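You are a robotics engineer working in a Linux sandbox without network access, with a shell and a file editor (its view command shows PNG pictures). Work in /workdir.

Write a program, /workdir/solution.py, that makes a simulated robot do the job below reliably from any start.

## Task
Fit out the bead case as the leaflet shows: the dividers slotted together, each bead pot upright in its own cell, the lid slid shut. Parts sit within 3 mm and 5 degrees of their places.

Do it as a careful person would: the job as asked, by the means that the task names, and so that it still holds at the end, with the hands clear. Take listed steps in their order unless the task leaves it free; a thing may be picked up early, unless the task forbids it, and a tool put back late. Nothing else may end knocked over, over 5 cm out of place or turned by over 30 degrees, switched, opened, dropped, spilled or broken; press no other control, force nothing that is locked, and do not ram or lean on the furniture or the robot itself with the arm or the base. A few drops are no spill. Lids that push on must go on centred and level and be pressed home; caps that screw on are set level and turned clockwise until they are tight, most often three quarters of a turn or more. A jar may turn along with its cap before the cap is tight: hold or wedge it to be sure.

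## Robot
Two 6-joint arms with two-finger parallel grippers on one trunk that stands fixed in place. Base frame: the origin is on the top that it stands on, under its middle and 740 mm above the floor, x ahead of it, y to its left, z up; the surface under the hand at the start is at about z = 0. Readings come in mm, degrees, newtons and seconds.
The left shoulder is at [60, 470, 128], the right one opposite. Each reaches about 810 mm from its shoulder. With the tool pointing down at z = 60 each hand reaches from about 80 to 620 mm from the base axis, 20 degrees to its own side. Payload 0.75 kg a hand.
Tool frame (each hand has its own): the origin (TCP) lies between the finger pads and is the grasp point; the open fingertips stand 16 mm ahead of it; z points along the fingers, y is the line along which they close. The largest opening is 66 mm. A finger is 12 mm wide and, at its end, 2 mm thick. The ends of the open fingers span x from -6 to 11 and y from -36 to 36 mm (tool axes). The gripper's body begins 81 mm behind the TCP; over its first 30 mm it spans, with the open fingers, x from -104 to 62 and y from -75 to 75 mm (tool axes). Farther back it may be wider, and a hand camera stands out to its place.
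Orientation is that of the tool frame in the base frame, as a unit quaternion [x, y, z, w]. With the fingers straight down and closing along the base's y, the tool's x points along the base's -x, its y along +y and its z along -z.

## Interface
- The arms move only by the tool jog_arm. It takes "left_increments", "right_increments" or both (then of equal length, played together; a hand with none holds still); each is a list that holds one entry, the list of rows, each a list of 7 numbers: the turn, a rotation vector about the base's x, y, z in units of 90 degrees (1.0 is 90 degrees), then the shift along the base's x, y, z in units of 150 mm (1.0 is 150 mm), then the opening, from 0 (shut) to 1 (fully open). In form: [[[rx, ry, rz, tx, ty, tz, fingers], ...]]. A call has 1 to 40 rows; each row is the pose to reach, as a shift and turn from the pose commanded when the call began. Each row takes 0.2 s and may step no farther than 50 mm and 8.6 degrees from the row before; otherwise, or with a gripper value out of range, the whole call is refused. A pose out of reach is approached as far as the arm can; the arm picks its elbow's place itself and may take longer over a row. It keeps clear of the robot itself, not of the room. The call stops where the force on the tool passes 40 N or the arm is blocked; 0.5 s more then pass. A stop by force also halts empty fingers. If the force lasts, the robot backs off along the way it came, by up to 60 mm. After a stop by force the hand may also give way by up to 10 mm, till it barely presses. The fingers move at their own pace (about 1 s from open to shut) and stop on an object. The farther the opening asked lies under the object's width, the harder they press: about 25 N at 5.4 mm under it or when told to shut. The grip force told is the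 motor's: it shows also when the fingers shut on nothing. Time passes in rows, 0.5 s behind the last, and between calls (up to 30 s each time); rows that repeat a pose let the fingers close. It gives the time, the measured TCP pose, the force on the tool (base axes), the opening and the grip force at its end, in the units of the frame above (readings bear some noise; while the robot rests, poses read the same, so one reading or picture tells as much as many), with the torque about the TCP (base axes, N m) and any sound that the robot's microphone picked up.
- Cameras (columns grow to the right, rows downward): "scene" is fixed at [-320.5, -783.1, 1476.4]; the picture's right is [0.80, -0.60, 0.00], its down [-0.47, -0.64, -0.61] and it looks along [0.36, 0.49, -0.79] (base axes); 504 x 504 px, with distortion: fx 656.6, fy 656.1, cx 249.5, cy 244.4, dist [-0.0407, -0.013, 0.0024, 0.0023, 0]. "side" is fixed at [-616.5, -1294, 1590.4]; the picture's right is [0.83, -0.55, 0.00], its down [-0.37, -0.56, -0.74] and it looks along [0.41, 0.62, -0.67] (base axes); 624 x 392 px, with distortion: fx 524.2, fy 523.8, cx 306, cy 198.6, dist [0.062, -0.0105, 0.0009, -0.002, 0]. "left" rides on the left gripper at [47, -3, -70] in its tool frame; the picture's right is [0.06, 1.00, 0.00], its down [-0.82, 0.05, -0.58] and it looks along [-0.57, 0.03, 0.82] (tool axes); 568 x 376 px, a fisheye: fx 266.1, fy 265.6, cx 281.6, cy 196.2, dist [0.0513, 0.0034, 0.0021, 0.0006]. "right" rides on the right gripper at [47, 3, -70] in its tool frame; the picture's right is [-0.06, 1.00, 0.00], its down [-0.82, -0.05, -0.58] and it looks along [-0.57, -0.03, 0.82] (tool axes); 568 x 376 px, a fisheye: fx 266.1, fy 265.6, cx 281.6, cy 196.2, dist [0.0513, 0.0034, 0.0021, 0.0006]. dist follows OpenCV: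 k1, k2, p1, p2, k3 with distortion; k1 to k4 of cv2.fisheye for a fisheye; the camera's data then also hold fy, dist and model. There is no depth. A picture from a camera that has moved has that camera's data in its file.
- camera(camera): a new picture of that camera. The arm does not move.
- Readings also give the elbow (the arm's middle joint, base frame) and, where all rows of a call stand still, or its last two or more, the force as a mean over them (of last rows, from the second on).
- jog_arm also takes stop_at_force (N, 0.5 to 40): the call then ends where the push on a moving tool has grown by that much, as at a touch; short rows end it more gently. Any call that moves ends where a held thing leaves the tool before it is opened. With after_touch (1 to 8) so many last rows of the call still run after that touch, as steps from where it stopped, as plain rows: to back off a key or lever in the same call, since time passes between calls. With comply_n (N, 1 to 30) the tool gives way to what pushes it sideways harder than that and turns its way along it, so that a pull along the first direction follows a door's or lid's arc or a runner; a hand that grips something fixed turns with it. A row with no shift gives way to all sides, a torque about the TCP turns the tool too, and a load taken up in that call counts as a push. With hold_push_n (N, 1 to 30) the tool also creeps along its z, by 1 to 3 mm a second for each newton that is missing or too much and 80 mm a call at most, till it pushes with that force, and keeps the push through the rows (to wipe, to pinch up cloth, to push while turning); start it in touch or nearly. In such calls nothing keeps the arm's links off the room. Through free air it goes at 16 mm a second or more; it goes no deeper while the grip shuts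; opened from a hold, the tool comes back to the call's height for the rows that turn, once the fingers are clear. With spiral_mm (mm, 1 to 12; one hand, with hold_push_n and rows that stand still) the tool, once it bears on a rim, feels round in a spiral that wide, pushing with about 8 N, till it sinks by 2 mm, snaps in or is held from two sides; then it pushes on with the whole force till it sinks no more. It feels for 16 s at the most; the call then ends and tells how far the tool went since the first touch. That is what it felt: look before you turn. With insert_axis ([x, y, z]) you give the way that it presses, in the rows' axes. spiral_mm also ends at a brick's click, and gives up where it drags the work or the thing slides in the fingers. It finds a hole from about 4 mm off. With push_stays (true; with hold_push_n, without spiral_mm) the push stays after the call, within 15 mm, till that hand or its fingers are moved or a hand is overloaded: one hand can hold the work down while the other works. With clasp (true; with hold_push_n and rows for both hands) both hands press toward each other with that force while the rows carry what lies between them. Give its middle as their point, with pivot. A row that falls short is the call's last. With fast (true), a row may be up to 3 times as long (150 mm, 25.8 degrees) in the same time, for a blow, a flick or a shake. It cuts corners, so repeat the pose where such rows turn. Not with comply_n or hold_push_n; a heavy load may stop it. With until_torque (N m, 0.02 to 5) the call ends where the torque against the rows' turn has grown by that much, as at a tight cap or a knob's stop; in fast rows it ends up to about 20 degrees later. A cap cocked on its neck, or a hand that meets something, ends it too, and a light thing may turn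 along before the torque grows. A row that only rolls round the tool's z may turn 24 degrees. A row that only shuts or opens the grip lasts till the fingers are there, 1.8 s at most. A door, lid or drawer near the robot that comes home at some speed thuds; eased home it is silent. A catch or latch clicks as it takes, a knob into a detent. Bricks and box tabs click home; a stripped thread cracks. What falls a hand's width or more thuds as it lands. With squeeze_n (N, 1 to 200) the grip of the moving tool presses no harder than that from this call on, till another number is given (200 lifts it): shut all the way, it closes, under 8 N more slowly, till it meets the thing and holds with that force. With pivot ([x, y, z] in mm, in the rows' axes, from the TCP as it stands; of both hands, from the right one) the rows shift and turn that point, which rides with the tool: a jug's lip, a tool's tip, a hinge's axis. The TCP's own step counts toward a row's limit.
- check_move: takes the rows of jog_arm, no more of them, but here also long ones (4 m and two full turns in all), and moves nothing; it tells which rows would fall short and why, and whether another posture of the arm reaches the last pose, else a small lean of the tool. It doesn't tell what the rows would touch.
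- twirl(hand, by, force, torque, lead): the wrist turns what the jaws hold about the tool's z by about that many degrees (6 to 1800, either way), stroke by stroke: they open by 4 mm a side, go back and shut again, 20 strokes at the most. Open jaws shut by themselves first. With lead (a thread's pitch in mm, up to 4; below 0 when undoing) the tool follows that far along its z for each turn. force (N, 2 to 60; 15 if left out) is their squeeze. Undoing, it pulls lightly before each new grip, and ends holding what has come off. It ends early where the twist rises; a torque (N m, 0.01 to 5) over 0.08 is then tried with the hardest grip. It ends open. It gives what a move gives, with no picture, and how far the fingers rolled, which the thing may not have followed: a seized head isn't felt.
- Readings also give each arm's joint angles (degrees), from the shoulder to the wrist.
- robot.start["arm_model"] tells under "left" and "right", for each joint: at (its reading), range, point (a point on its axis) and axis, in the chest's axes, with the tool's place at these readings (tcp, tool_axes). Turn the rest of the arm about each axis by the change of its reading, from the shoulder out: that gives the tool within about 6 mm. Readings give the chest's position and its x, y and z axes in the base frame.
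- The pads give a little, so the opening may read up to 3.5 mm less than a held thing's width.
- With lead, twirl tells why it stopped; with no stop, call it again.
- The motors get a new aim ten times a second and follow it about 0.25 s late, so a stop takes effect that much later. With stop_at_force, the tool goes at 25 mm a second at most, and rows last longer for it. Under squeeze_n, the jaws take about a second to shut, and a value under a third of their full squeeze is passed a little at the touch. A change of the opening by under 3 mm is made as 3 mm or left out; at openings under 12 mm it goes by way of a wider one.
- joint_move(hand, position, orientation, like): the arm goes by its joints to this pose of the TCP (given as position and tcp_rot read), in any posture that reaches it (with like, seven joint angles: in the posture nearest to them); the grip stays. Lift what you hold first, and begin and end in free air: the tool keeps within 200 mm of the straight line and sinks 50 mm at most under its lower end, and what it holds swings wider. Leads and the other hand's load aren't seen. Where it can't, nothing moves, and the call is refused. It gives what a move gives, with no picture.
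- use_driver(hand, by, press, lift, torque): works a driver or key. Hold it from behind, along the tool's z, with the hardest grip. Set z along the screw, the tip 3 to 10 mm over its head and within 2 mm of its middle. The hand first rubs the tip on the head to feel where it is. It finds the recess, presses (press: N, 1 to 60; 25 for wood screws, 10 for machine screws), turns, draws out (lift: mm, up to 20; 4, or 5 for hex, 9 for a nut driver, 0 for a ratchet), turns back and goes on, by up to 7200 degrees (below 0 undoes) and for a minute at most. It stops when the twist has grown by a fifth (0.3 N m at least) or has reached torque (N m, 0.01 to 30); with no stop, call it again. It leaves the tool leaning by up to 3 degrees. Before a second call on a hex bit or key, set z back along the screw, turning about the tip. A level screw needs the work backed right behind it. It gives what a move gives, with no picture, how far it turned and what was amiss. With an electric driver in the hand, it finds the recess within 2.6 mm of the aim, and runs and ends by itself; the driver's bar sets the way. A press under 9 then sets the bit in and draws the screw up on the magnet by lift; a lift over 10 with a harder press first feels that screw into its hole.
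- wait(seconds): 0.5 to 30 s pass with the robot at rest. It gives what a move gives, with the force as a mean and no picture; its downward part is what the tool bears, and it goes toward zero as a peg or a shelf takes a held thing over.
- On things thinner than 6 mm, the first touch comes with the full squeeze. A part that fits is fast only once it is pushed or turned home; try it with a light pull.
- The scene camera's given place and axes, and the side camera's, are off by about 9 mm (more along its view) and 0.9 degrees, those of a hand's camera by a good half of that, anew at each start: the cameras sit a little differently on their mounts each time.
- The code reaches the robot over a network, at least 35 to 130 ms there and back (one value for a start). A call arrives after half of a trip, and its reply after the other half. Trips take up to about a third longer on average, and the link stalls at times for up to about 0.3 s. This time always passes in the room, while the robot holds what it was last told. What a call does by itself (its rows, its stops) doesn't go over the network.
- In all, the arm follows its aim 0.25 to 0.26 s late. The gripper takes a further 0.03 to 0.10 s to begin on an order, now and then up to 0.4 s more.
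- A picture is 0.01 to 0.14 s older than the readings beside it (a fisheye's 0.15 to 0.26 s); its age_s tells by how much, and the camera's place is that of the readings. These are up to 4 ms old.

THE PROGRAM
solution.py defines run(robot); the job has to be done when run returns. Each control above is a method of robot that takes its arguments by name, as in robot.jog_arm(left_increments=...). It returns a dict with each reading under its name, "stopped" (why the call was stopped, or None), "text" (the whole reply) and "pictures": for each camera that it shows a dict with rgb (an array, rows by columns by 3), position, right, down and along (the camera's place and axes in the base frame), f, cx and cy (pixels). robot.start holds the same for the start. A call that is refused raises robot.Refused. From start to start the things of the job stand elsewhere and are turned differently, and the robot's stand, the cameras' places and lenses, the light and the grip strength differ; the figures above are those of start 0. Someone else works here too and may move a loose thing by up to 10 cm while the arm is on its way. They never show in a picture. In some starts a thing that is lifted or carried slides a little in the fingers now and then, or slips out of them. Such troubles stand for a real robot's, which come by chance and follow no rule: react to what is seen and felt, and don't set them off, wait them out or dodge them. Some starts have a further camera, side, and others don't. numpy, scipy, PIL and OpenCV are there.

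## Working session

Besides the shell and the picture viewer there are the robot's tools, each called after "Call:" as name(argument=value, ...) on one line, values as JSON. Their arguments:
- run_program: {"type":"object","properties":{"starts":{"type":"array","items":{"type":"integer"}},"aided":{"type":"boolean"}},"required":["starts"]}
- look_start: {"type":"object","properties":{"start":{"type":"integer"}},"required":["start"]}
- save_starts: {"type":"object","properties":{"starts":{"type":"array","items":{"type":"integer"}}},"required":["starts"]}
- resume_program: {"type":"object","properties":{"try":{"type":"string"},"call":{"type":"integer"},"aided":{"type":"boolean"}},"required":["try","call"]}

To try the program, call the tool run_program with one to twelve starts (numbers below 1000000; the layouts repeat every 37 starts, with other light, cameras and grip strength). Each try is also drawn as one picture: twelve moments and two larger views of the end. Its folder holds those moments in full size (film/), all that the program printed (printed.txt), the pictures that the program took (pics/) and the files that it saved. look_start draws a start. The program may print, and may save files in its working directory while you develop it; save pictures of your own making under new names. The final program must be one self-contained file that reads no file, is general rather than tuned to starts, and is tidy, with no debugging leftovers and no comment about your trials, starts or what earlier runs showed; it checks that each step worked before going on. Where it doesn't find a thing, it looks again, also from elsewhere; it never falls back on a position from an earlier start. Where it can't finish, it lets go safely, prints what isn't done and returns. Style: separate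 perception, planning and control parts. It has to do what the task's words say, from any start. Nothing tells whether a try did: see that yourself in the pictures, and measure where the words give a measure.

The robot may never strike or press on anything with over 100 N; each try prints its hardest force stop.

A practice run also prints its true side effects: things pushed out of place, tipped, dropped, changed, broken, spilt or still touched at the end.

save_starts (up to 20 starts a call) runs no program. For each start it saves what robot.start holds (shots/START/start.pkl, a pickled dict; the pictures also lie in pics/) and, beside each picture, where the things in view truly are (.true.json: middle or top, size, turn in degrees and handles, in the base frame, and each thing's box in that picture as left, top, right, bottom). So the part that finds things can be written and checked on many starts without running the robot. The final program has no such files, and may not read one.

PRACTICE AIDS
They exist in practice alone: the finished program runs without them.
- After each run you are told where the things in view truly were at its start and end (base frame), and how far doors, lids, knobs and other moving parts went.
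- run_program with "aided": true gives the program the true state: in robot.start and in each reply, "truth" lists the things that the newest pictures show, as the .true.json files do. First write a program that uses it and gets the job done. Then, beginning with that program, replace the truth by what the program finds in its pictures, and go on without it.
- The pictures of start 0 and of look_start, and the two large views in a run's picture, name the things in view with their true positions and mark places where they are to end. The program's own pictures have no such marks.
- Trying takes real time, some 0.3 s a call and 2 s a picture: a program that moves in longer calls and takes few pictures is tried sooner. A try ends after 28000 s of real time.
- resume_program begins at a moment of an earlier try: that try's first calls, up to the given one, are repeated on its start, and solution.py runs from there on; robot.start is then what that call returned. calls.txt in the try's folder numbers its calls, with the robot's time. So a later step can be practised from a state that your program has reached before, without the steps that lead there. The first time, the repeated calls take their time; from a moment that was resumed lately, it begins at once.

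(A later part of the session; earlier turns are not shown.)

View /workdir/view/a.png

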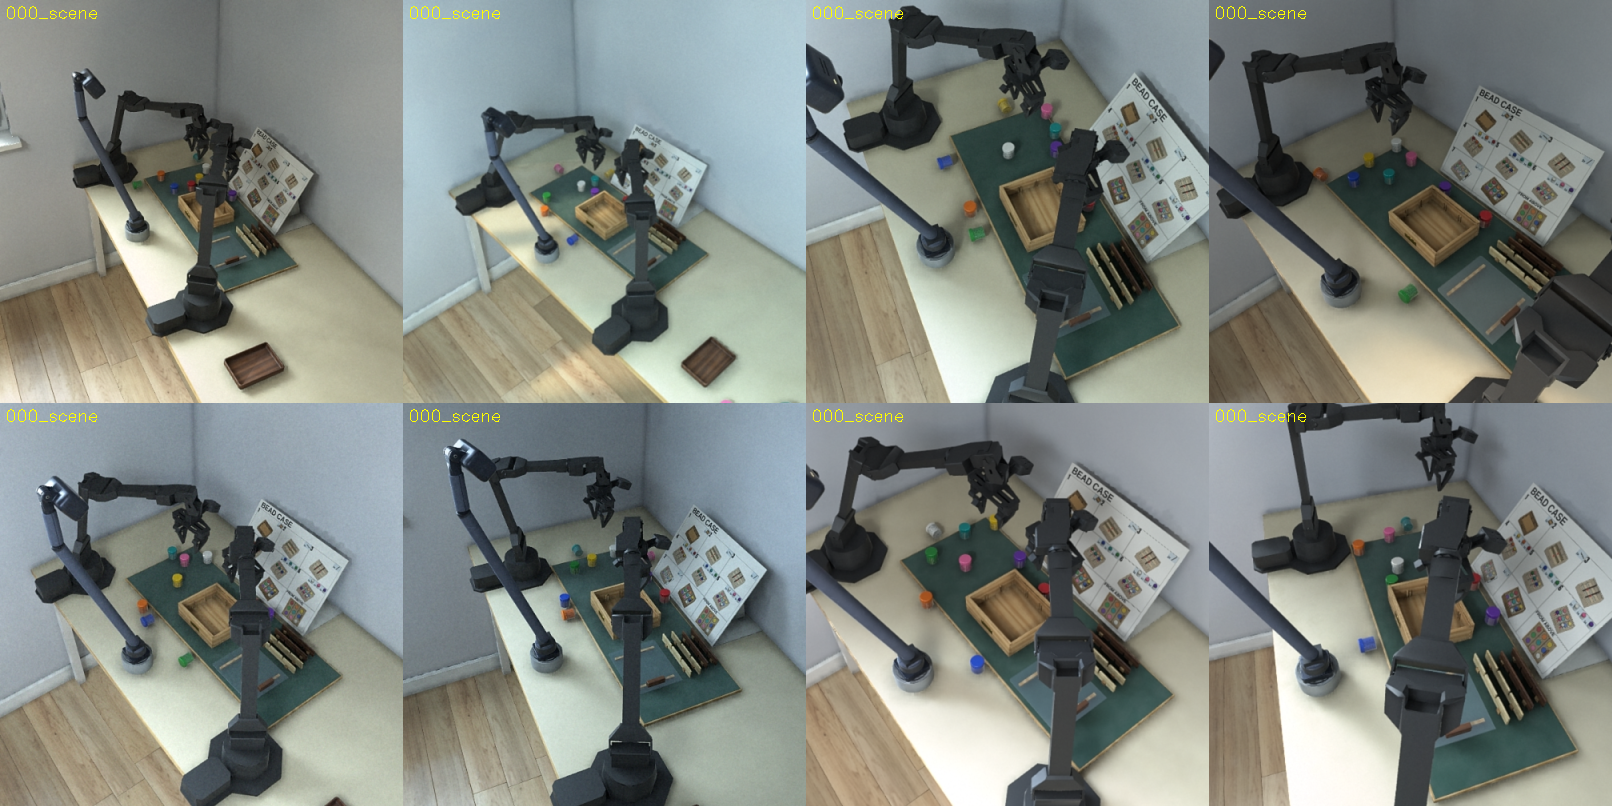

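View /workdir/runs/012_start2/film.png

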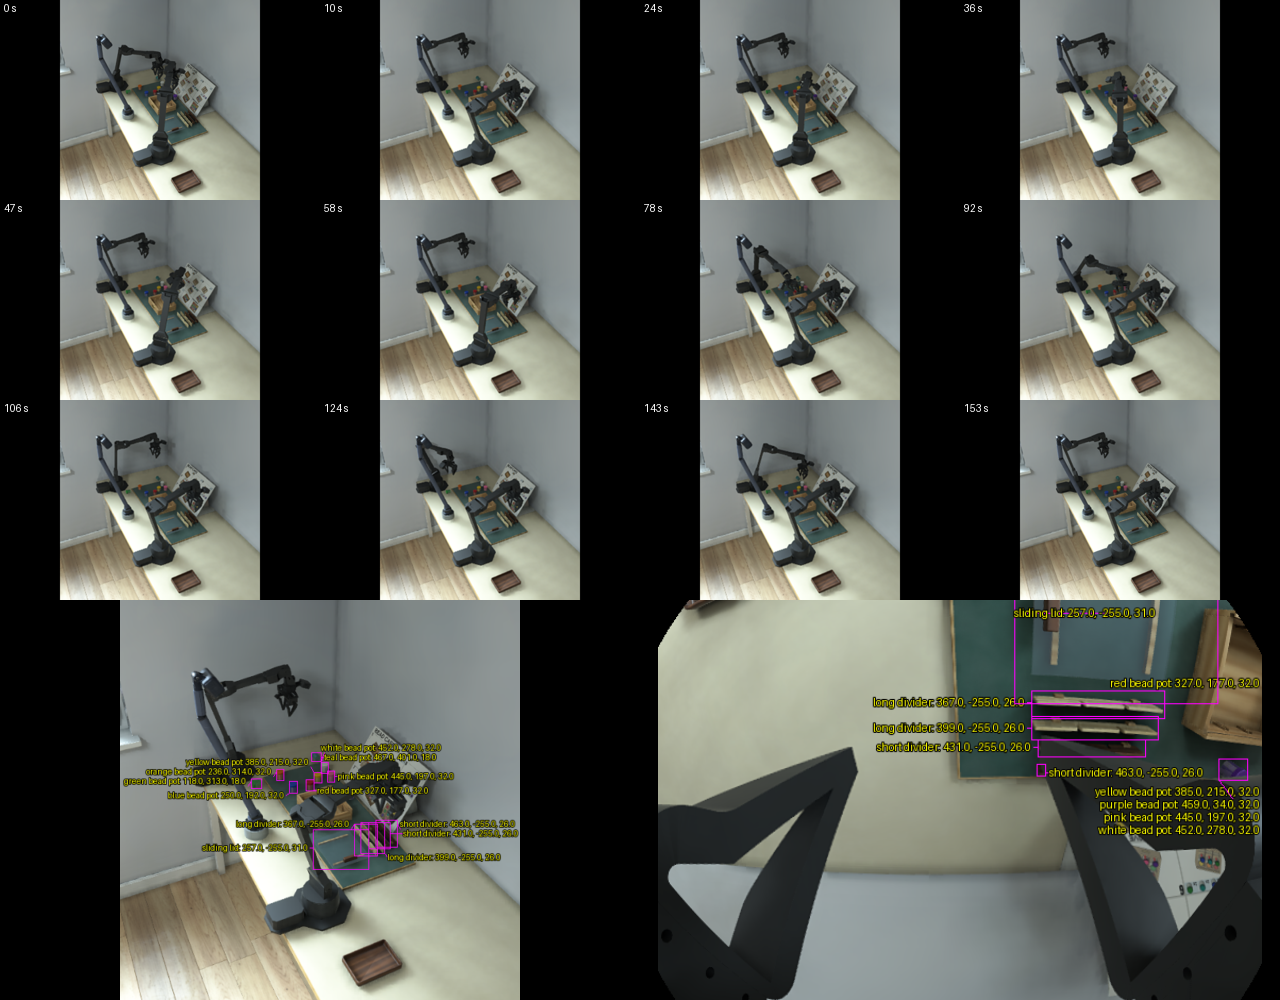

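```bash
cd /workdir && ls -la . src exp tools && cat src/00_head.py src/10_geometry.py src/20_arm.py src/60_control.py
```

```text
.:
total 60
drwxr-xr-x 10 agent agent  4096 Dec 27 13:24 .
drwxr-xr-x 22 root  root   4096 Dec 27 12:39 ..
drwxr-xr-x  2 agent agent  4096 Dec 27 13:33 exp
drwxr-xr-x  2 agent agent  4096 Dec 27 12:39 pics
drwxr-xr-x 26 agent agent  4096 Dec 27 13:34 runs
drwxr-xr-x 39 agent agent  4096 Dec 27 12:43 shots
-rw-r--r--  1 agent agent 13116 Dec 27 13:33 solution.py
drwxr-xr-x  2 agent agent  4096 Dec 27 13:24 src
drwxr-xr-x  3 agent agent  4096 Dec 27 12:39 start0
drwxr-xr-x  2 agent agent  4096 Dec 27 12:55 tools
drwxr-xr-x  2 agent agent  4096 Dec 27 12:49 view

exp:
total 32
drwxr-xr-x  2 agent agent 4096 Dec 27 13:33 .
drwxr-xr-x 10 agent agent 4096 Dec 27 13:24 ..
-rw-r--r--  1 agent agent 1854 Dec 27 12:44 base.py
-rw-r--r--  1 agent agent 2917 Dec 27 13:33 collect.py
-rw-r--r--  1 agent agent 1776 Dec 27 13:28 ctl.py
-rw-r--r--  1 agent agent  881 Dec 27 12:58 jm.py
-rw-r--r--  1 agent agent 1226 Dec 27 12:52 kin.py
-rw-r--r--  1 agent agent  434 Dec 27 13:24 rec.py

src:
total 28
drwxr-xr-x  2 agent agent 4096 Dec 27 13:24 .
drwxr-xr-x 10 agent agent 4096 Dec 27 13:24 ..
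-rw-r--r--  1 agent agent  478 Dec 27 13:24 00_head.py
-rw-r--r--  1 agent agent 2048 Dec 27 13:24 10_geometry.py
-rw-r--r--  1 agent agent 3139 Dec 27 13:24 20_arm.py
-rw-r--r--  1 agent agent 4100 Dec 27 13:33 60_control.py

tools:
total 48
drwxr-xr-x  2 agent agent 4096 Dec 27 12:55 .
drwxr-xr-x 10 agent agent 4096 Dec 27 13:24 ..
-rw-r--r--  1 agent agent 1192 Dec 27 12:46 crop.py
-rw-r--r--  1 agent agent 1107 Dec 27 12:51 kin0.py
-rw-r--r--  1 agent agent 2785 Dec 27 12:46 lib0.py
-rw-r--r--  1 agent agent 8344 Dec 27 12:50 lib1.py
-rw-r--r--  1 agent agent  574 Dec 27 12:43 mont.py
-rw-r--r--  1 agent agent 1171 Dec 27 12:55 plot.py
-rw-r--r--  1 agent agent  582 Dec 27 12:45 sheet.py
-rw-r--r--  1 agent agent  653 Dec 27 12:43 summ.py
"""Fit out the bead case: slot the dividers in, set the nine pots, slide the lid shut.

Parts of this file: geometry, models, perception, planning, control, the job.
Lengths are in mm and angles in degrees. Poses are 4 x 4 matrices in a world frame
that is level with the table and lies close to the robot's base frame.
"""
import itertools
import math

import cv2
import numpy as np
from scipy.optimize import linear_sum_assignment
from scipy.spatial.transform import Rotation
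# ======================================================================================
# Geometry
# ======================================================================================


def shift(x=0.0, y=0.0, z=0.0):
    pose = np.eye(4)
    pose[:3, 3] = x, y, z
    return pose


def twist(v):
    """The pose for a rotation vector v[:3] and a shift v[3:]."""
    pose = shift(*v[3:])
    pose[:3, :3] = cv2.Rodrigues(np.radians(np.array(v[:3], float)))[0]
    return pose


def untwist(pose):
    r = pose[:3, :3]
    sine = np.array([r[2, 1] - r[1, 2], r[0, 2] - r[2, 0], r[1, 0] - r[0, 1]]) / 2
    size, cosine = math.sqrt(sine @ sine), (r.trace() - 1) / 2
    if cosine < -0.9:
        return np.r_[Rotation.from_matrix(r).as_rotvec(degrees=True), pose[:3, 3]]
    scale = math.atan2(size, cosine) / size if size > 1e-9 else 1.0
    return np.concatenate([np.degrees(sine * scale), pose[:3, 3]])


def turn(x=0.0, y=0.0, z=0.0):
    return twist((x, y, z, 0, 0, 0))


def inverse(pose):
    result = np.eye(4)
    result[:3, :3] = pose[:3, :3].T
    result[:3, 3] = -pose[:3, :3].T @ pose[:3, 3]
    return result


def apply(pose, points):
    return np.asarray(points, float) @ pose[:3, :3].T + pose[:3, 3]


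def unit(v):
    return v / (np.linalg.norm(v, axis=-1, keepdims=True) + 1e-12)


def between(a, b, share):
    """The pose that lies a share of the straight way from a to b."""
    return a @ twist(untwist(inverse(a) @ b) * share)


def apart(a, b):
    """Distance and angle between two poses."""
    v = untwist(inverse(a) @ b)
    return float(np.linalg.norm(v[3:])), float(np.linalg.norm(v[:3]))


def heading(pose):
    return math.degrees(math.atan2(pose[1, 0], pose[0, 0]))


def lean(pose):
    """The angle between a pose's z axis and the vertical."""
    return math.degrees(math.acos(np.clip(pose[2, 2], -1, 1)))


def downward(yaw=0.0, pitch=0.0, roll=0.0):
    """A tool that points down; at yaw 0 it closes along y and its camera looks along +x."""
    return turn(z=yaw) @ turn(y=180 + pitch) @ turn(x=roll)
# ======================================================================================
# Models: the arm
# ======================================================================================

JOINTS = [0, 1, 3, 4, 5, 6]
UPPER_ARM = (59.55, 300.0)
FOREARM = 300.0
WRIST_TO_TCP = 199.75
FULL_GAP = 66.0


def about_y(angle):
    c, s = math.cos(angle), math.sin(angle)
    return np.array([[c, 0, s], [0, 1, 0], [-s, 0, c]])


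def about_z(angle):
    c, s = math.cos(angle), math.sin(angle)
    return np.array([[c, -s, 0], [s, c, 0], [0, 0, 1]])


class Arm:
    """Nominal kinematics of one arm, in the base frame."""

    def __init__(self, side, start):
        model = start["arm_model"][side]
        self.shoulder = np.add(model["point"][1], start["chest position"])
        self.limits = np.array(model["range"])[JOINTS]
        self.sign = math.copysign(1, model["axis"][0][2])

    def links(self, q):
        """Elbow, wrist, the forearm's rotation and the tool's pose."""
        a = np.radians(q)
        upper = about_z(self.sign * a[0]) @ about_y(a[1])
        fore = upper @ about_y(a[2])
        elbow = self.shoulder + upper @ (UPPER_ARM[0], 0, UPPER_ARM[1])
        wrist = elbow + FOREARM * fore[:, 2]
        tool = np.eye(4)
        tool[:3, :3] = fore @ about_z(self.sign * a[3]) @ about_y(a[4]) @ about_z(self.sign * a[5])
        tool[:3, 3] = wrist + WRIST_TO_TCP * tool[:3, 2]
        return elbow, wrist, fore, tool

    def forward(self, q):
        return self.links(q)[3]

    def solve(self, tool):
        """Joint angles with the elbow up and the wrist unflipped; None if out of reach."""
        x, y, z = tool[:3, 3] - WRIST_TO_TCP * tool[:3, 2] - self.shoulder
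        upper, kink = math.hypot(*UPPER_ARM), math.atan2(*UPPER_ARM)
        cosine = (x * x + y * y + z * z - upper ** 2 - FOREARM ** 2) / (2 * upper * FOREARM)
        if abs(cosine) >= 1:
            return None
        bend, swing = math.acos(cosine), math.atan2(y, x)
        lift = (math.atan2(math.hypot(x, y), z) - kink
                - math.atan2(FOREARM * math.sin(bend), upper + FOREARM * cosine))
        m = (about_z(swing) @ about_y(lift + bend + kink)).T @ tool[:3, :3]
        return np.degrees([self.sign * swing, lift, bend + kink,
                           self.sign * math.atan2(m[1, 2], m[0, 2]),
                           math.acos(np.clip(m[2, 2], -1, 1)),
                           self.sign * math.atan2(m[2, 1], -m[2, 0])])

    def loads(self, q):
        """Rough moments of the arm's own weight about its joints, in N m."""
        elbow, wrist, fore, tool = self.links(q)
        hand = wrist + 90 * tool[:3, 2]
        out = about_z(math.radians(self.sign * q[0]))[:, 0]
        bend_axis = (fore @ about_z(math.radians(self.sign * q[3])))[:, 1]
        at_wrist = np.array([wrist[1] - hand[1], hand[0] - wrist[0], 0]) * 9
        at_elbow = (9 * (hand - elbow) + 4 * (wrist - elbow)) @ out
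        at_shoulder = at_elbow + 21 * (elbow - self.shoulder) @ out
        return np.array([0, at_shoulder, at_elbow, self.sign * at_wrist @ fore[:, 2],
                         at_wrist @ bend_axis, 0]) / 1000
# ======================================================================================
# Control
# ======================================================================================

SAG = np.array([0, -0.148, -0.148, 0, 0, 0])
FRICTION = np.array([0.25, 0.3, 0.45, 0.12, 0.13, 0.42])
LOADED_FRICTION = np.array([0, 0.065, 0, 0, 0, 0])
ROW_SHIFT, ROW_TURN, MOST_ROWS = 48.0, 8.3, 40


class Trouble(Exception):
    """A step did not go as planned."""


class Drive:
    """Moves one arm in the space of its joint readings and makes up for joint friction."""

    def __init__(self, link, side):
        self.link, self.side = link, side
        self.arm = Arm(side, link.robot.start)
        self.aim = self.arm.forward(self.q)
        self.opening = min(self.gap, FULL_GAP)
        self.bias, self.grit = np.zeros(6), np.ones(6)

    @property
    def gap(self):
        return self.link.reply[self.side + "_finger_gap"]

    @property
    def q(self):
        """Joint angles, refined by the finer reading of the tool's position."""
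        q = np.array(self.link.reply[self.side + "_joint angles"])[JOINTS]
        here = self.arm.forward(q)[:3, 3]
        jac = np.array([self.arm.forward(q + d)[:3, 3] - here for d in np.eye(6) * 0.01]).T / 0.01
        miss = self.link.reply[self.side + "_position"] - here
        return q + jac.T @ np.linalg.solve(jac @ jac.T + 4 * np.eye(3), miss)

    def play(self, aims, **options):
        """Sends commanded joint vectors as rows; False if the robot cut them short."""
        poses, last = [], self.aim
        for q in aims:
            pose = self.arm.forward(q)
            distance, angle = apart(last, pose)
            count = max(1, math.ceil(distance / ROW_SHIFT), math.ceil(angle / ROW_TURN))
            poses += [between(last, pose, (k + 1) / count) for k in range(count)]
            last = pose
        while poses:
            chunk = [poses.pop(0)]
            while poses and len(chunk) < MOST_ROWS and apart(self.aim, poses[0])[1] < 170:
                chunk.append(poses.pop(0))
            rows = [[*untwist(p @ inverse(self.aim))[:3] / 90, *(p - self.aim)[:3, 3] / 150,
                     self.opening / FULL_GAP] for p in chunk]
            reply = self.link.call("jog_arm", **{self.side + "_increments": [rows]}, **options)
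            if reply["stopped"] or any("out of reach" in key for key in reply):
                self.aim = self.arm.forward(self.q)
                return False
            self.aim = chunk[-1]
        return True

    def follow(self, path, learn=True, **options):
        """Leads each joint by its sag and friction, then rests the aim inside the band."""
        path = np.array([self.q, *path])
        last = len(path) - 1
        aims = []
        for k in range(1, last + 1):
            load = self.arm.loads(path[k])
            way = np.clip((path[min(k + 1, last)] - path[max(k - 2, 0)]) / 0.1, -1, 1)
            rest = path[k] + SAG * load + self.bias
            aims.append(rest + way * (FRICTION + LOADED_FRICTION * load) * self.grit)
        done = self.play(aims + [aims[-1], rest], **options)
        if done and learn:
            miss = np.clip(path[-1] - self.q, -0.5, 0.5) * np.abs(way)
            self.bias += 0.12 * miss
            self.grit = np.clip(self.grit + 0.15 * miss * way, 0.4, 2.0)
        return done

    def anchor(self):
        """Gives the arm an absolute aim, so that later increments start from a known pose."""
        q = self.arm.solve(shift(z=10) @ self.arm.forward(self.q))
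        aim = self.arm.forward(q)
        self.link.call("joint_move", hand=self.side, position=aim[:3, 3].tolist(),
                       orientation=Rotation.from_matrix(aim[:3, :3]).as_quat().tolist(),
                       like=np.insert(q, 2, 0).tolist())
        self.aim = aim


class Link:
    """The line to the robot; keeps its newest readings."""

    def __init__(self, robot):
        self.robot, self.reply = robot, robot.start

    def call(self, name, **arguments):
        self.reply = getattr(self.robot, name)(**arguments)
        return self.reply
```

```bash
cd /workdir && cat exp/rec.py exp/collect.py && cat tools/lib0.py && cat tools/lib1.py
```

```text
import pickle as _pk
class Rec:
    def __init__(s,robot): s._r=robot; s.start=robot.start; s.Refused=robot.Refused; s.log=[('start',None,robot.start)]
    def __getattr__(s,n):
        def f(**k):
            try: r=getattr(s._r,n)(**k)
            except s.Refused as e: s.log.append((n,k,{'refused':str(e)})); raise
            s.log.append((n,k,r)); return r
        return f
    def save(s): _pk.dump(s.log,open('log.pkl','wb'))
def run(robot):
    robot=Rec(robot); link=Link(robot); D={h:Drive(link,h) for h in('left','right')}; rng=np.random.default_rng(2)
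    truth=robot.start['truth']; cy=[t for t in truth if 'case' in t['name']][0]['centre'][1]
    def ok(d,g):
        q=d.arm.solve(g)
        return q is not None and (q>d.arm.limits[:,0]+8).all() and (q<d.arm.limits[:,1]-8).all() and q[4]>20 and abs(q[3])<75 and q[2]>32
    def go(d,g,low=False):
        if not ok(d,g): return False
        q0=d.q; q1=d.arm.solve(g); dist,ang=apart(d.arm.forward(q0),g); n=max(2,math.ceil(dist/35),math.ceil(np.abs(q1-q0).max()/7))
        path=[q0+(q1-q0)*s for s in np.arange(1,n+1)/n]
        if not low and min(d.arm.forward(q)[2,3] for q in path)<105: return False
        if not d.follow(path): print('cut short',link.reply['stopped'])
        return True
    def shot(d,tag): link.robot.camera(camera=d.side); robot.log[-1][1]['tag']=tag
    def aimed(target,yaw,pitch,roll,dist):
        R=downward(yaw,pitch,roll); cam=np.array(target)-apply(R,[-.3,0,.954])*dist
        return shift(*(cam-apply(R,[47,0,-70])))@R
    try:
        for h,y in(('left',430),('right',-430)):
            d=D[h]; d.anchor(); p=d.aim[:3,3]; go(d,shift(p[0],p[1],285)@downward()); go(d,shift(330,y,290)@downward())
        for h,sg in(('right',-1),('left',1)):
            d=D[h]
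            go(d,shift(290,sg*70+30,270)@downward()); shot(d,'over')
            n=0
            while n<7:
                g=aimed([305+rng.uniform(-25,25),cy+rng.uniform(-25,25),50],rng.uniform(-180,180),rng.uniform(-20,30),rng.uniform(-25,25),rng.uniform(190,290))
                back=apply(g,[0,0,-150])
                if g[2,3]<125 or max(g[0,3],back[0])>420 or min(g[0,3],back[0])<170: continue
                if go(d,g): shot(d,'cal'); n+=1
            if h=='right':
                for t,yaw,pitch,dist in(((415,cy-245,30),0,0,230),((415,cy-245,30),90,0,230),((257,cy-245,25),90,0,260),((257,cy-300,25),180,0,200)):
                    if go(d,aimed(t,yaw,pitch,0,dist)): shot(d,'rack')
            else:
                for x,y in((430,400),(430,200),(400,30),(230,0),(240,200),(250,400)):
                    for z in(280,250,220):
                        if go(d,shift(x,y,z)@downward(0,8 if x<300 else 0)): shot(d,'survey'); break
                pots=sorted([t for t in truth if 'pot' in t['name'] and t['centre'][1]>120],key=lambda t:-(t['tilt']>0)*2-any(c in t['name'] for c in('white','green','teal'))-rng.random()*1.5)
                for t in pots[:4]:
                    c=t['centre']; yaw=180 if c[0]<230 else 0
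                    for yaw in(yaw,yaw-60,yaw-120):
                        if go(d,shift(*c[:2],200)@downward(yaw)):
                            go(d,shift(*c[:2],115)@downward(yaw),True); shot(d,'close '+t['name']); go(d,shift(*c[:2],200)@downward(yaw),True); break
            go(d,shift(330,sg*430,290)@downward())
    finally: robot.save()
import numpy as np,cv2,json,pickle
from scipy.spatial.transform import Rotation as Rot
from scipy.optimize import least_squares
def T(R=np.eye(3),p=(0,0,0)):
    M=np.eye(4); M[:3,:3]=R; M[:3,3]=p; return M
def inv(M): return T(M[:3,:3].T,-M[:3,:3].T@M[:3,3])
def ex(v): return T(Rot.from_rotvec(v[:3]).as_matrix(),v[3:])
def lg(M): return np.r_[Rot.from_matrix(M[:3,:3]).as_rotvec(),M[:3,3]]
def tr(M,P): return np.asarray(P,float)@M[:3,:3].T+M[:3,3]
def camT(p):
    R=np.array([p['right'],p['down'],p['along']],float).T
    U,_,V=np.linalg.svd(R); return T(U@V,p['position'])
def proj(p,Pc):
    Pc=np.asarray(Pc,float); k=p['dist']
    if p['model']=='fisheye':
        r=np.hypot(Pc[...,0],Pc[...,1])+1e-9; t=np.arctan2(r,Pc[...,2]); t2=t*t
        td=t*(1+t2*(k[0]+t2*(k[1]+t2*(k[2]+t2*k[3]))))
        return np.stack([p['f']*td*Pc[...,0]/r+p['cx'],p['fy']*td*Pc[...,1]/r+p['cy']],-1)
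    x=Pc[...,0]/Pc[...,2];y=Pc[...,1]/Pc[...,2];r2=x*x+y*y;s=1+r2*(k[0]+r2*(k[1]+r2*k[4]))
    return np.stack([p['f']*(x*s+2*k[2]*x*y+k[3]*(r2+2*x*x))+p['cx'],p['fy']*(y*s+k[2]*(r2+2*y*y)+2*k[3]*x*y)+p['cy']],-1)
def unproj(p,uv):
    uv=np.asarray(uv,float); k=p['dist']
    x=(uv[...,0]-p['cx'])/p['f'];y=(uv[...,1]-p['cy'])/p['fy'];td=np.hypot(x,y)+1e-12;t=td.copy()
    for _ in range(12):
        t2=t*t; t=td/(1+t2*(k[0]+t2*(k[1]+t2*(k[2]+t2*k[3]))))
    return np.stack([np.sin(t)*x/td,np.sin(t)*y/td,np.cos(t)],-1)
def load(run):
    log=pickle.load(open(run+'/log.pkl','rb')); out=[]; last=None
    for kind,a,r in log:
        if 'right_position' in r: last=r
        for c,p in r.get('pictures',{}).items():
            p=dict(p); p['cam']=c; p['state']=last; p['tag']=a; p['truth']=r.get('truth'); out.append(p)
    return out
def toolT(st,h): return T(Rot.from_quat(st[h+'_tcp_rot']).as_matrix(),st[h+'_position'])
def draw(p,C,segs,sc=2,col=(0,255,255),im=None):
    if im is None:
        im=p['rgb'][:,:,::-1].astype(np.float32)/255
        im=(np.clip(im/np.percentile(im,99),0,1)**0.75*255).astype(np.uint8)
        im=cv2.resize(im,None,fx=sc,fy=sc,interpolation=cv2.INTER_CUBIC)
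    for a,b in segs:
        a=np.array(a,float);b=np.array(b,float)
        P=a+np.linspace(0,1,30)[:,None]*(b-a); Pc=tr(inv(C),P); uv=(proj(p,Pc)+.5)*sc-.5
        ok=Pc[:,2]>5
        if ok.sum()>1: cv2.polylines(im,[(uv[ok]*16).astype(np.int32)],False,col,1,cv2.LINE_AA,4)
    return im
def rect(x0,x1,y0,y1,z): return [((x0,y0,z),(x1,y0,z)),((x1,y0,z),(x1,y1,z)),((x1,y1,z),(x0,y1,z)),((x0,y1,z),(x0,y0,z))]
def sheet(ims,cols,out):
    h=max(i.shape[0] for i in ims);w=max(i.shape[1] for i in ims)
    M=np.zeros(((len(ims)+cols-1)//cols*h,cols*w,3),np.uint8)
    for k,i in enumerate(ims): M[(k//cols)*h:(k//cols)*h+i.shape[0],(k%cols)*w:(k%cols)*w+i.shape[1]]=i
    cv2.imwrite(out,M)
from lib0 import *
from scipy import ndimage as ndi
def hidden(P,o,boxes,eps=0.3):
    d=P-o; L=np.linalg.norm(d,axis=1); d=d/L[:,None]; d[np.abs(d)<1e-9]=1e-9
    B=np.array(boxes,float); lo=B[:,0::2]+eps; hi=B[:,1::2]-eps
    t0=(lo[None]-o)/d[:,None]; t1=(hi[None]-o)/d[:,None]
    a=np.minimum(t0,t1).max(2); b=np.maximum(t0,t1).min(2)
    return ((a<b)&(b>0)&(a<L[:,None]-0.2)).any(1)
def prep(p):
    if 'lin' in p: return
    im=p['rgb'].astype(np.float32)
    p['lin']=cv2.GaussianBlur(im,(0,0),0.6)
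    b=cv2.GaussianBlur(im,(0,0),1.2)
    p['wood']=(b[...,0]-b[...,2])/(b.sum(2)+40)
    h,w=im.shape[:2]
    m=np.zeros((h,w),np.uint8)
    g=p['state'][p['cam']+'_finger_gap']
    if p['cam']=='right': a=285-1.35*g; b_=285+1.35*g
    else: a=268-1.3*g;b_=268+1.3*g
    cv2.fillPoly(m,[np.array([(a+3,138),(a+8,172),(a-40,376),(0,376),(0,205),(a-100,185)],np.int32),np.array([(b_-3,132),(b_-8,165),(b_+60,376),(568,376),(568,180),(b_+100,168)],np.int32)],1)
    yy,xx=np.mgrid[:h,:w]; m[np.hypot(xx-p['cx'],yy-p['cy'])>300]=1
    m[:3]=1;m[-3:]=1;m[:,:3]=1;m[:,-3:]=1
    p['free']=ndi.distance_transform_edt(m==0).astype(np.float32)
def samp(im,uv): 
    s=uv.shape[:-1]; u=uv.reshape(s[0],-1,2).astype(np.float32)
    o=cv2.remap(im,u[...,0],u[...,1],cv2.INTER_LINEAR,borderMode=cv2.BORDER_REPLICATE)
    return o.reshape(s+im.shape[2:])
def points(segs,step):
    I=[];S=[]
    for i,s in enumerate(segs):
        n=max(1,int(np.linalg.norm(np.subtract(s[1],s[0]))/step)); I+=[i]*n; S+=list((np.arange(n)+.5)/n)
    return np.array(I),np.array(S)
def at(segs,I,S):
    A=np.array([s[0] for s in segs],float)[I];B=np.array([s[1] for s in segs],float)[I]
    D=B-A; return A+S[:,None]*D, D/np.linalg.norm(D,axis=1)[:,None]
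def view(p,C,P,D,boxes,margin=2):
    Pc=tr(inv(C),P); uv=proj(p,Pc); t=proj(p,tr(inv(C),P+D*.5))-uv; ln=np.linalg.norm(t,axis=1)+1e-9; t/=ln[:,None]
    ok=(Pc[:,2]>10)&(uv[:,0]>0)&(uv[:,0]<567)&(uv[:,1]>0)&(uv[:,1]<375)&(ln>0.08)
    ok&=samp(p['free'],uv[:,None])[:,0]>margin
    if len(boxes): ok&=~hidden(P,C[:3,3],boxes)
    return uv,t,np.stack([-t[:,1],t[:,0]],1),ok
def search(p,uv,t,n,r,key='lin',sign=None):
    s=np.arange(-r-1,r+1.01,0.5); w=np.array([-1.5,0,1.5])
    g=uv[:,None,None]+s[None,:,None,None]*n[:,None,None]+w[None,None,:,None]*t[:,None,None]
    v=samp(p[key],g).mean(2)
    d=v[:,2:]-v[:,:-2]; s=s[1:-1]
    if key=='lin': m=np.linalg.norm(d,axis=2); lev=v[:,1:-1].mean((1,2)); rel=m/(lev[:,None]+20)
    else: m=np.maximum(d*sign[:,None],0); rel=m
    pk=(m[:,1:-1]>=m[:,:-2])&(m[:,1:-1]>m[:,2:])
    sc=m[:,1:-1]*pk*np.exp(-.5*(s[1:-1]/r)**2)
    k=sc.argmax(1)+1; i=np.arange(len(k))
    a,b,c=m[i,k-1],m[i,k],m[i,k+1]
    off=s[k]+.5*np.clip((a-c)/(2*(a-2*b+c)-1e-9),-.5,.5)
    return off,rel[i,k]*(sc.max(1)>0)
def case_model(d):
    X,Y,x,y,zt,zr,zg,zf=[d[k] for k in 'X Y x y zt zr zg zf'.split()]
    sil=[((X,-Y,zt),(X,Y,zt)),((X,Y,zt),(-X,Y,zt)),((-X,Y,zt),(-X,-Y,zt)),((-x,-Y,zr),(x,-Y,zr))]
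    segs=list(sil)
    segs+=[((x,-Y+10,zt),(x,y,zt)),((x,y,zt),(-x,y,zt)),((-x,y,zt),(-x,-Y+10,zt)),((-x,-y,zr),(x,-y,zr))]
    for s in(-1,1): segs+=[((s*x,-y+4,zg),(s*x,y,zg)),((s*x,-y,zr),(s*x,y,zr))]
    segs+=rect(-X,X,-Y,Y,12)
    segs+=[((a*X,b*Y,12),(a*X,b*Y,zt)) for a in(-1,1) for b in(-1,1)]
    segs+=rect(-x,x,-y,y,zf)
    boxes=[(-X,X,-Y,Y,12,zf),(-X,X,y,Y,12,zt),(-X,X,-Y,-y,12,zr)]
    for s in(-1,1):
        boxes+=[(*sorted((s*x,s*X)),-Y,Y,12,zr),(*sorted((s*(x+4),s*X)),-Y,Y,12,zt),(*sorted((s*x,s*X)),-Y+3,Y,zg,zt)]
    return segs,boxes
def solve(p,C,P,n,tgt,w,C0=None,scale=1):
    def f(v):
        r=((proj(p,tr(inv(C@ex(v*[.01,.01,.01,1,1,1])),P))-tgt)*n).sum(1)*w
        if C0 is not None: r=np.r_[r,lg(inv(C0)@C@ex(v*[.01,.01,.01,1,1,1]))*[20,20,20,.15,.15,.15]*scale*.5]
        return r
    s=least_squares(f,np.zeros(6),loss='cauchy',f_scale=scale,max_nfev=8)
    return C@ex(s.x*[.01,.01,.01,1,1,1])
def coarse(p,C,d):
    segs,boxes=case_model(d); segs=segs[:4]+segs[12:20]
    I,S=points(segs,5); P,D=at(segs,I,S); C0=C
    for r in (30,20,12,8,5,3):
        uv,t,n,ok=view(p,C,P,D,boxes)
        # keep silhouette samples only
        o=C[:3,3]; sg=[]
        for s in(-1,1):
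            ray=unproj(p,uv+s*2*n)@C[:3,:3].T; sg.append(hidden(o+ray*2000,o,boxes,0))
        ok&=sg[0]!=sg[1]; sign=np.where(sg[1],1.,-1)
        off,st=search(p,uv[ok],t[ok],n[ok],r,'wood',sign[ok])
        tg=uv[ok]+off[:,None]*n[ok]
        w=np.clip(st/0.03,0,1)*(samp(p['free'],tg[:,None])[:,0]>2)
        C=solve(p,C,P[ok],n[ok],tg,w,C0,scale=r/4)
    return C
def matches(p,C,segs,boxes,r,step=3,thr=.04):
    I,S=points(segs,step); P,D=at(segs,I,S)
    uv,t,n,ok=view(p,C,P,D,boxes,r+1)
    if ok.sum()==0: return I[ok],S[ok],n[ok],uv[ok],S[ok]
    off,st=search(p,uv[ok],t[ok],n[ok],r)
    g=st>thr
    return I[ok][g],S[ok][g],n[ok][g],(uv[ok]+off[:,None]*n[ok])[g],np.clip(st[g]/.2,0,1)
def fine(p,C,segs,boxes,rs=(2.5,1.5),C0=None):
    for r in rs:
        I,S,n,tg,w=matches(p,C,segs,boxes,r)
        C=solve(p,C,at(segs,I,S)[0],n,tg,w,C0,scale=r/4)
    return C
def drawvis(p,C,segs,boxes,sc=2,step=1.5,col=(0,255,255),im=None):
    im=draw(p,C,[],sc,im=im)
    I,S=points(segs,step);P,D=at(segs,I,S);uv,t,n,ok=view(p,C,P,D,boxes)
    for u in ((uv[ok]+.5)*sc-.5).round().astype(int): im[u[1],u[0]]=col
    return im
def bundle(ps,Cs,model,d,keys,rs=(2,1.5,1.2),freeC=True,step=3):
    from scipy.sparse import lil_matrix
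    for r in rs:
        segs,boxes=model(d); M=[matches(p,C,segs,boxes,r,step) for p,C in zip(ps,Cs)]
        nk=len(keys); sc=np.array([.01,.01,.01,1,1,1])
        def f(v):
            dd=dict(d); dd.update({k:d[k]+x for k,x in zip(keys,v)}); sg=model(dd)[0]; o=[]
            for j,(p,C,(I,S,n,tg,w)) in enumerate(zip(ps,Cs,M)):
                u=v[nk+6*j:nk+6*j+6] if freeC else np.zeros(6)
                o.append(((proj(p,tr(inv(C@ex(u*sc)),at(sg,I,S)[0]))-tg)*n).sum(1)*w if len(I) else np.zeros(0)); o.append(u*.02)
            return np.concatenate(o+[v[:nk]*.05])
        N=sum(len(m[0])+6 for m in M)+nk; nv=nk+6*len(ps)*freeC; J=lil_matrix((N,nv),dtype=int); J[:,:nk]=1; a=0
        if freeC:
            for j,m in enumerate(M): J[a:a+len(m[0])+6,nk+6*j:nk+6*j+6]=1; a+=len(m[0])+6
        s=least_squares(f,np.zeros(nv),jac_sparsity=J,loss='cauchy',f_scale=.3,max_nfev=12)
        d=dict(d); d.update({k:d[k]+x for k,x in zip(keys,s.x)})
        if freeC: Cs=[C@ex(s.x[nk+6*j:nk+6*j+6]*sc) for j,C in enumerate(Cs)]
        print('med res %.3f n %d'%(np.median(np.abs(s.fun)),N),{k:round(float(d[k]),2) for k in keys})
    return Cs,d
def withK(p,d):
    q=dict(p); q['f']=p['f']+d.get('df',0); q['fy']=p['fy']+d.get('df',0)+d.get('dfy',0); q['cx']=p['cx']+d.get('dcx',0); q['cy']=p['cy']+d.get('dcy',0)
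    q['dist']=np.array(p['dist'])+[d.get('dk1',0)*.01,d.get('dk2',0)*.01,0,0]; return q
def bundle(ps,Cs,model,d,keys,rs=(2,1.5,1.2),freeC=True,step=3,quiet=False,iters=6):
    d=dict(d); Cs=list(Cs); sc=np.array([.01,.01,.01,1,1,1]); nk=len(keys)
    for k in keys: d.setdefault(k,0.)
    for r in rs:
        segs,boxes=model(d); M=[matches(withK(p,d),C,segs,boxes,r,step) for p,C in zip(ps,Cs)]
        def res(dd,sg,j,C):
            I,S,n,tg,w=M[j]
            if not len(I): return np.zeros(0)
            return ((proj(withK(ps[j],dd),tr(inv(C),at(sg,I,S)[0]))-tg)*n).sum(1)
        for it in range(iters):
            nv=nk+6*len(ps); H=np.eye(nv)*1e-3; g=np.zeros(nv); sg=model(d)[0]; allr=[]
            alt=[]
            for k in keys: dd=dict(d); dd[k]+=.01; alt.append((dd,model(dd)[0]))
            for j,C in enumerate(Cs):
                r0=res(d,sg,j,C); allr.append(r0)
                if not len(r0): continue
                J=[(res(dd,s2,j,C)-r0)/.01 for dd,s2 in alt]+[(res(d,sg,j,C@ex(np.eye(6)[i]*sc*.01))-r0)/.01*freeC for i in range(6)]
                J=np.array(J).T; w=M[j][4]**2/(1+(r0/.3)**2); ix=np.r_[:nk,nk+6*j:nk+6*j+6]
                H[np.ix_(ix,ix)]+=J.T@(J*w[:,None]); g[ix]+=J.T@(w*r0)
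            x=-np.linalg.solve(H,g)
            for k,v in zip(keys,x): d[k]+=v
            Cs=[C@ex(x[nk+6*j:nk+6*j+6]*sc) for j,C in enumerate(Cs)]
    sd=np.sqrt(np.diag(np.linalg.inv(H)))*.3
    if not quiet: print('med res %.3f n %d'%(np.median(np.abs(np.concatenate(allr))),sum(map(len,allr))),' '.join('%s=%.2f(%.2f)'%(k,d[k],s) for k,s in zip(keys,sd)))
    return Cs,d
```

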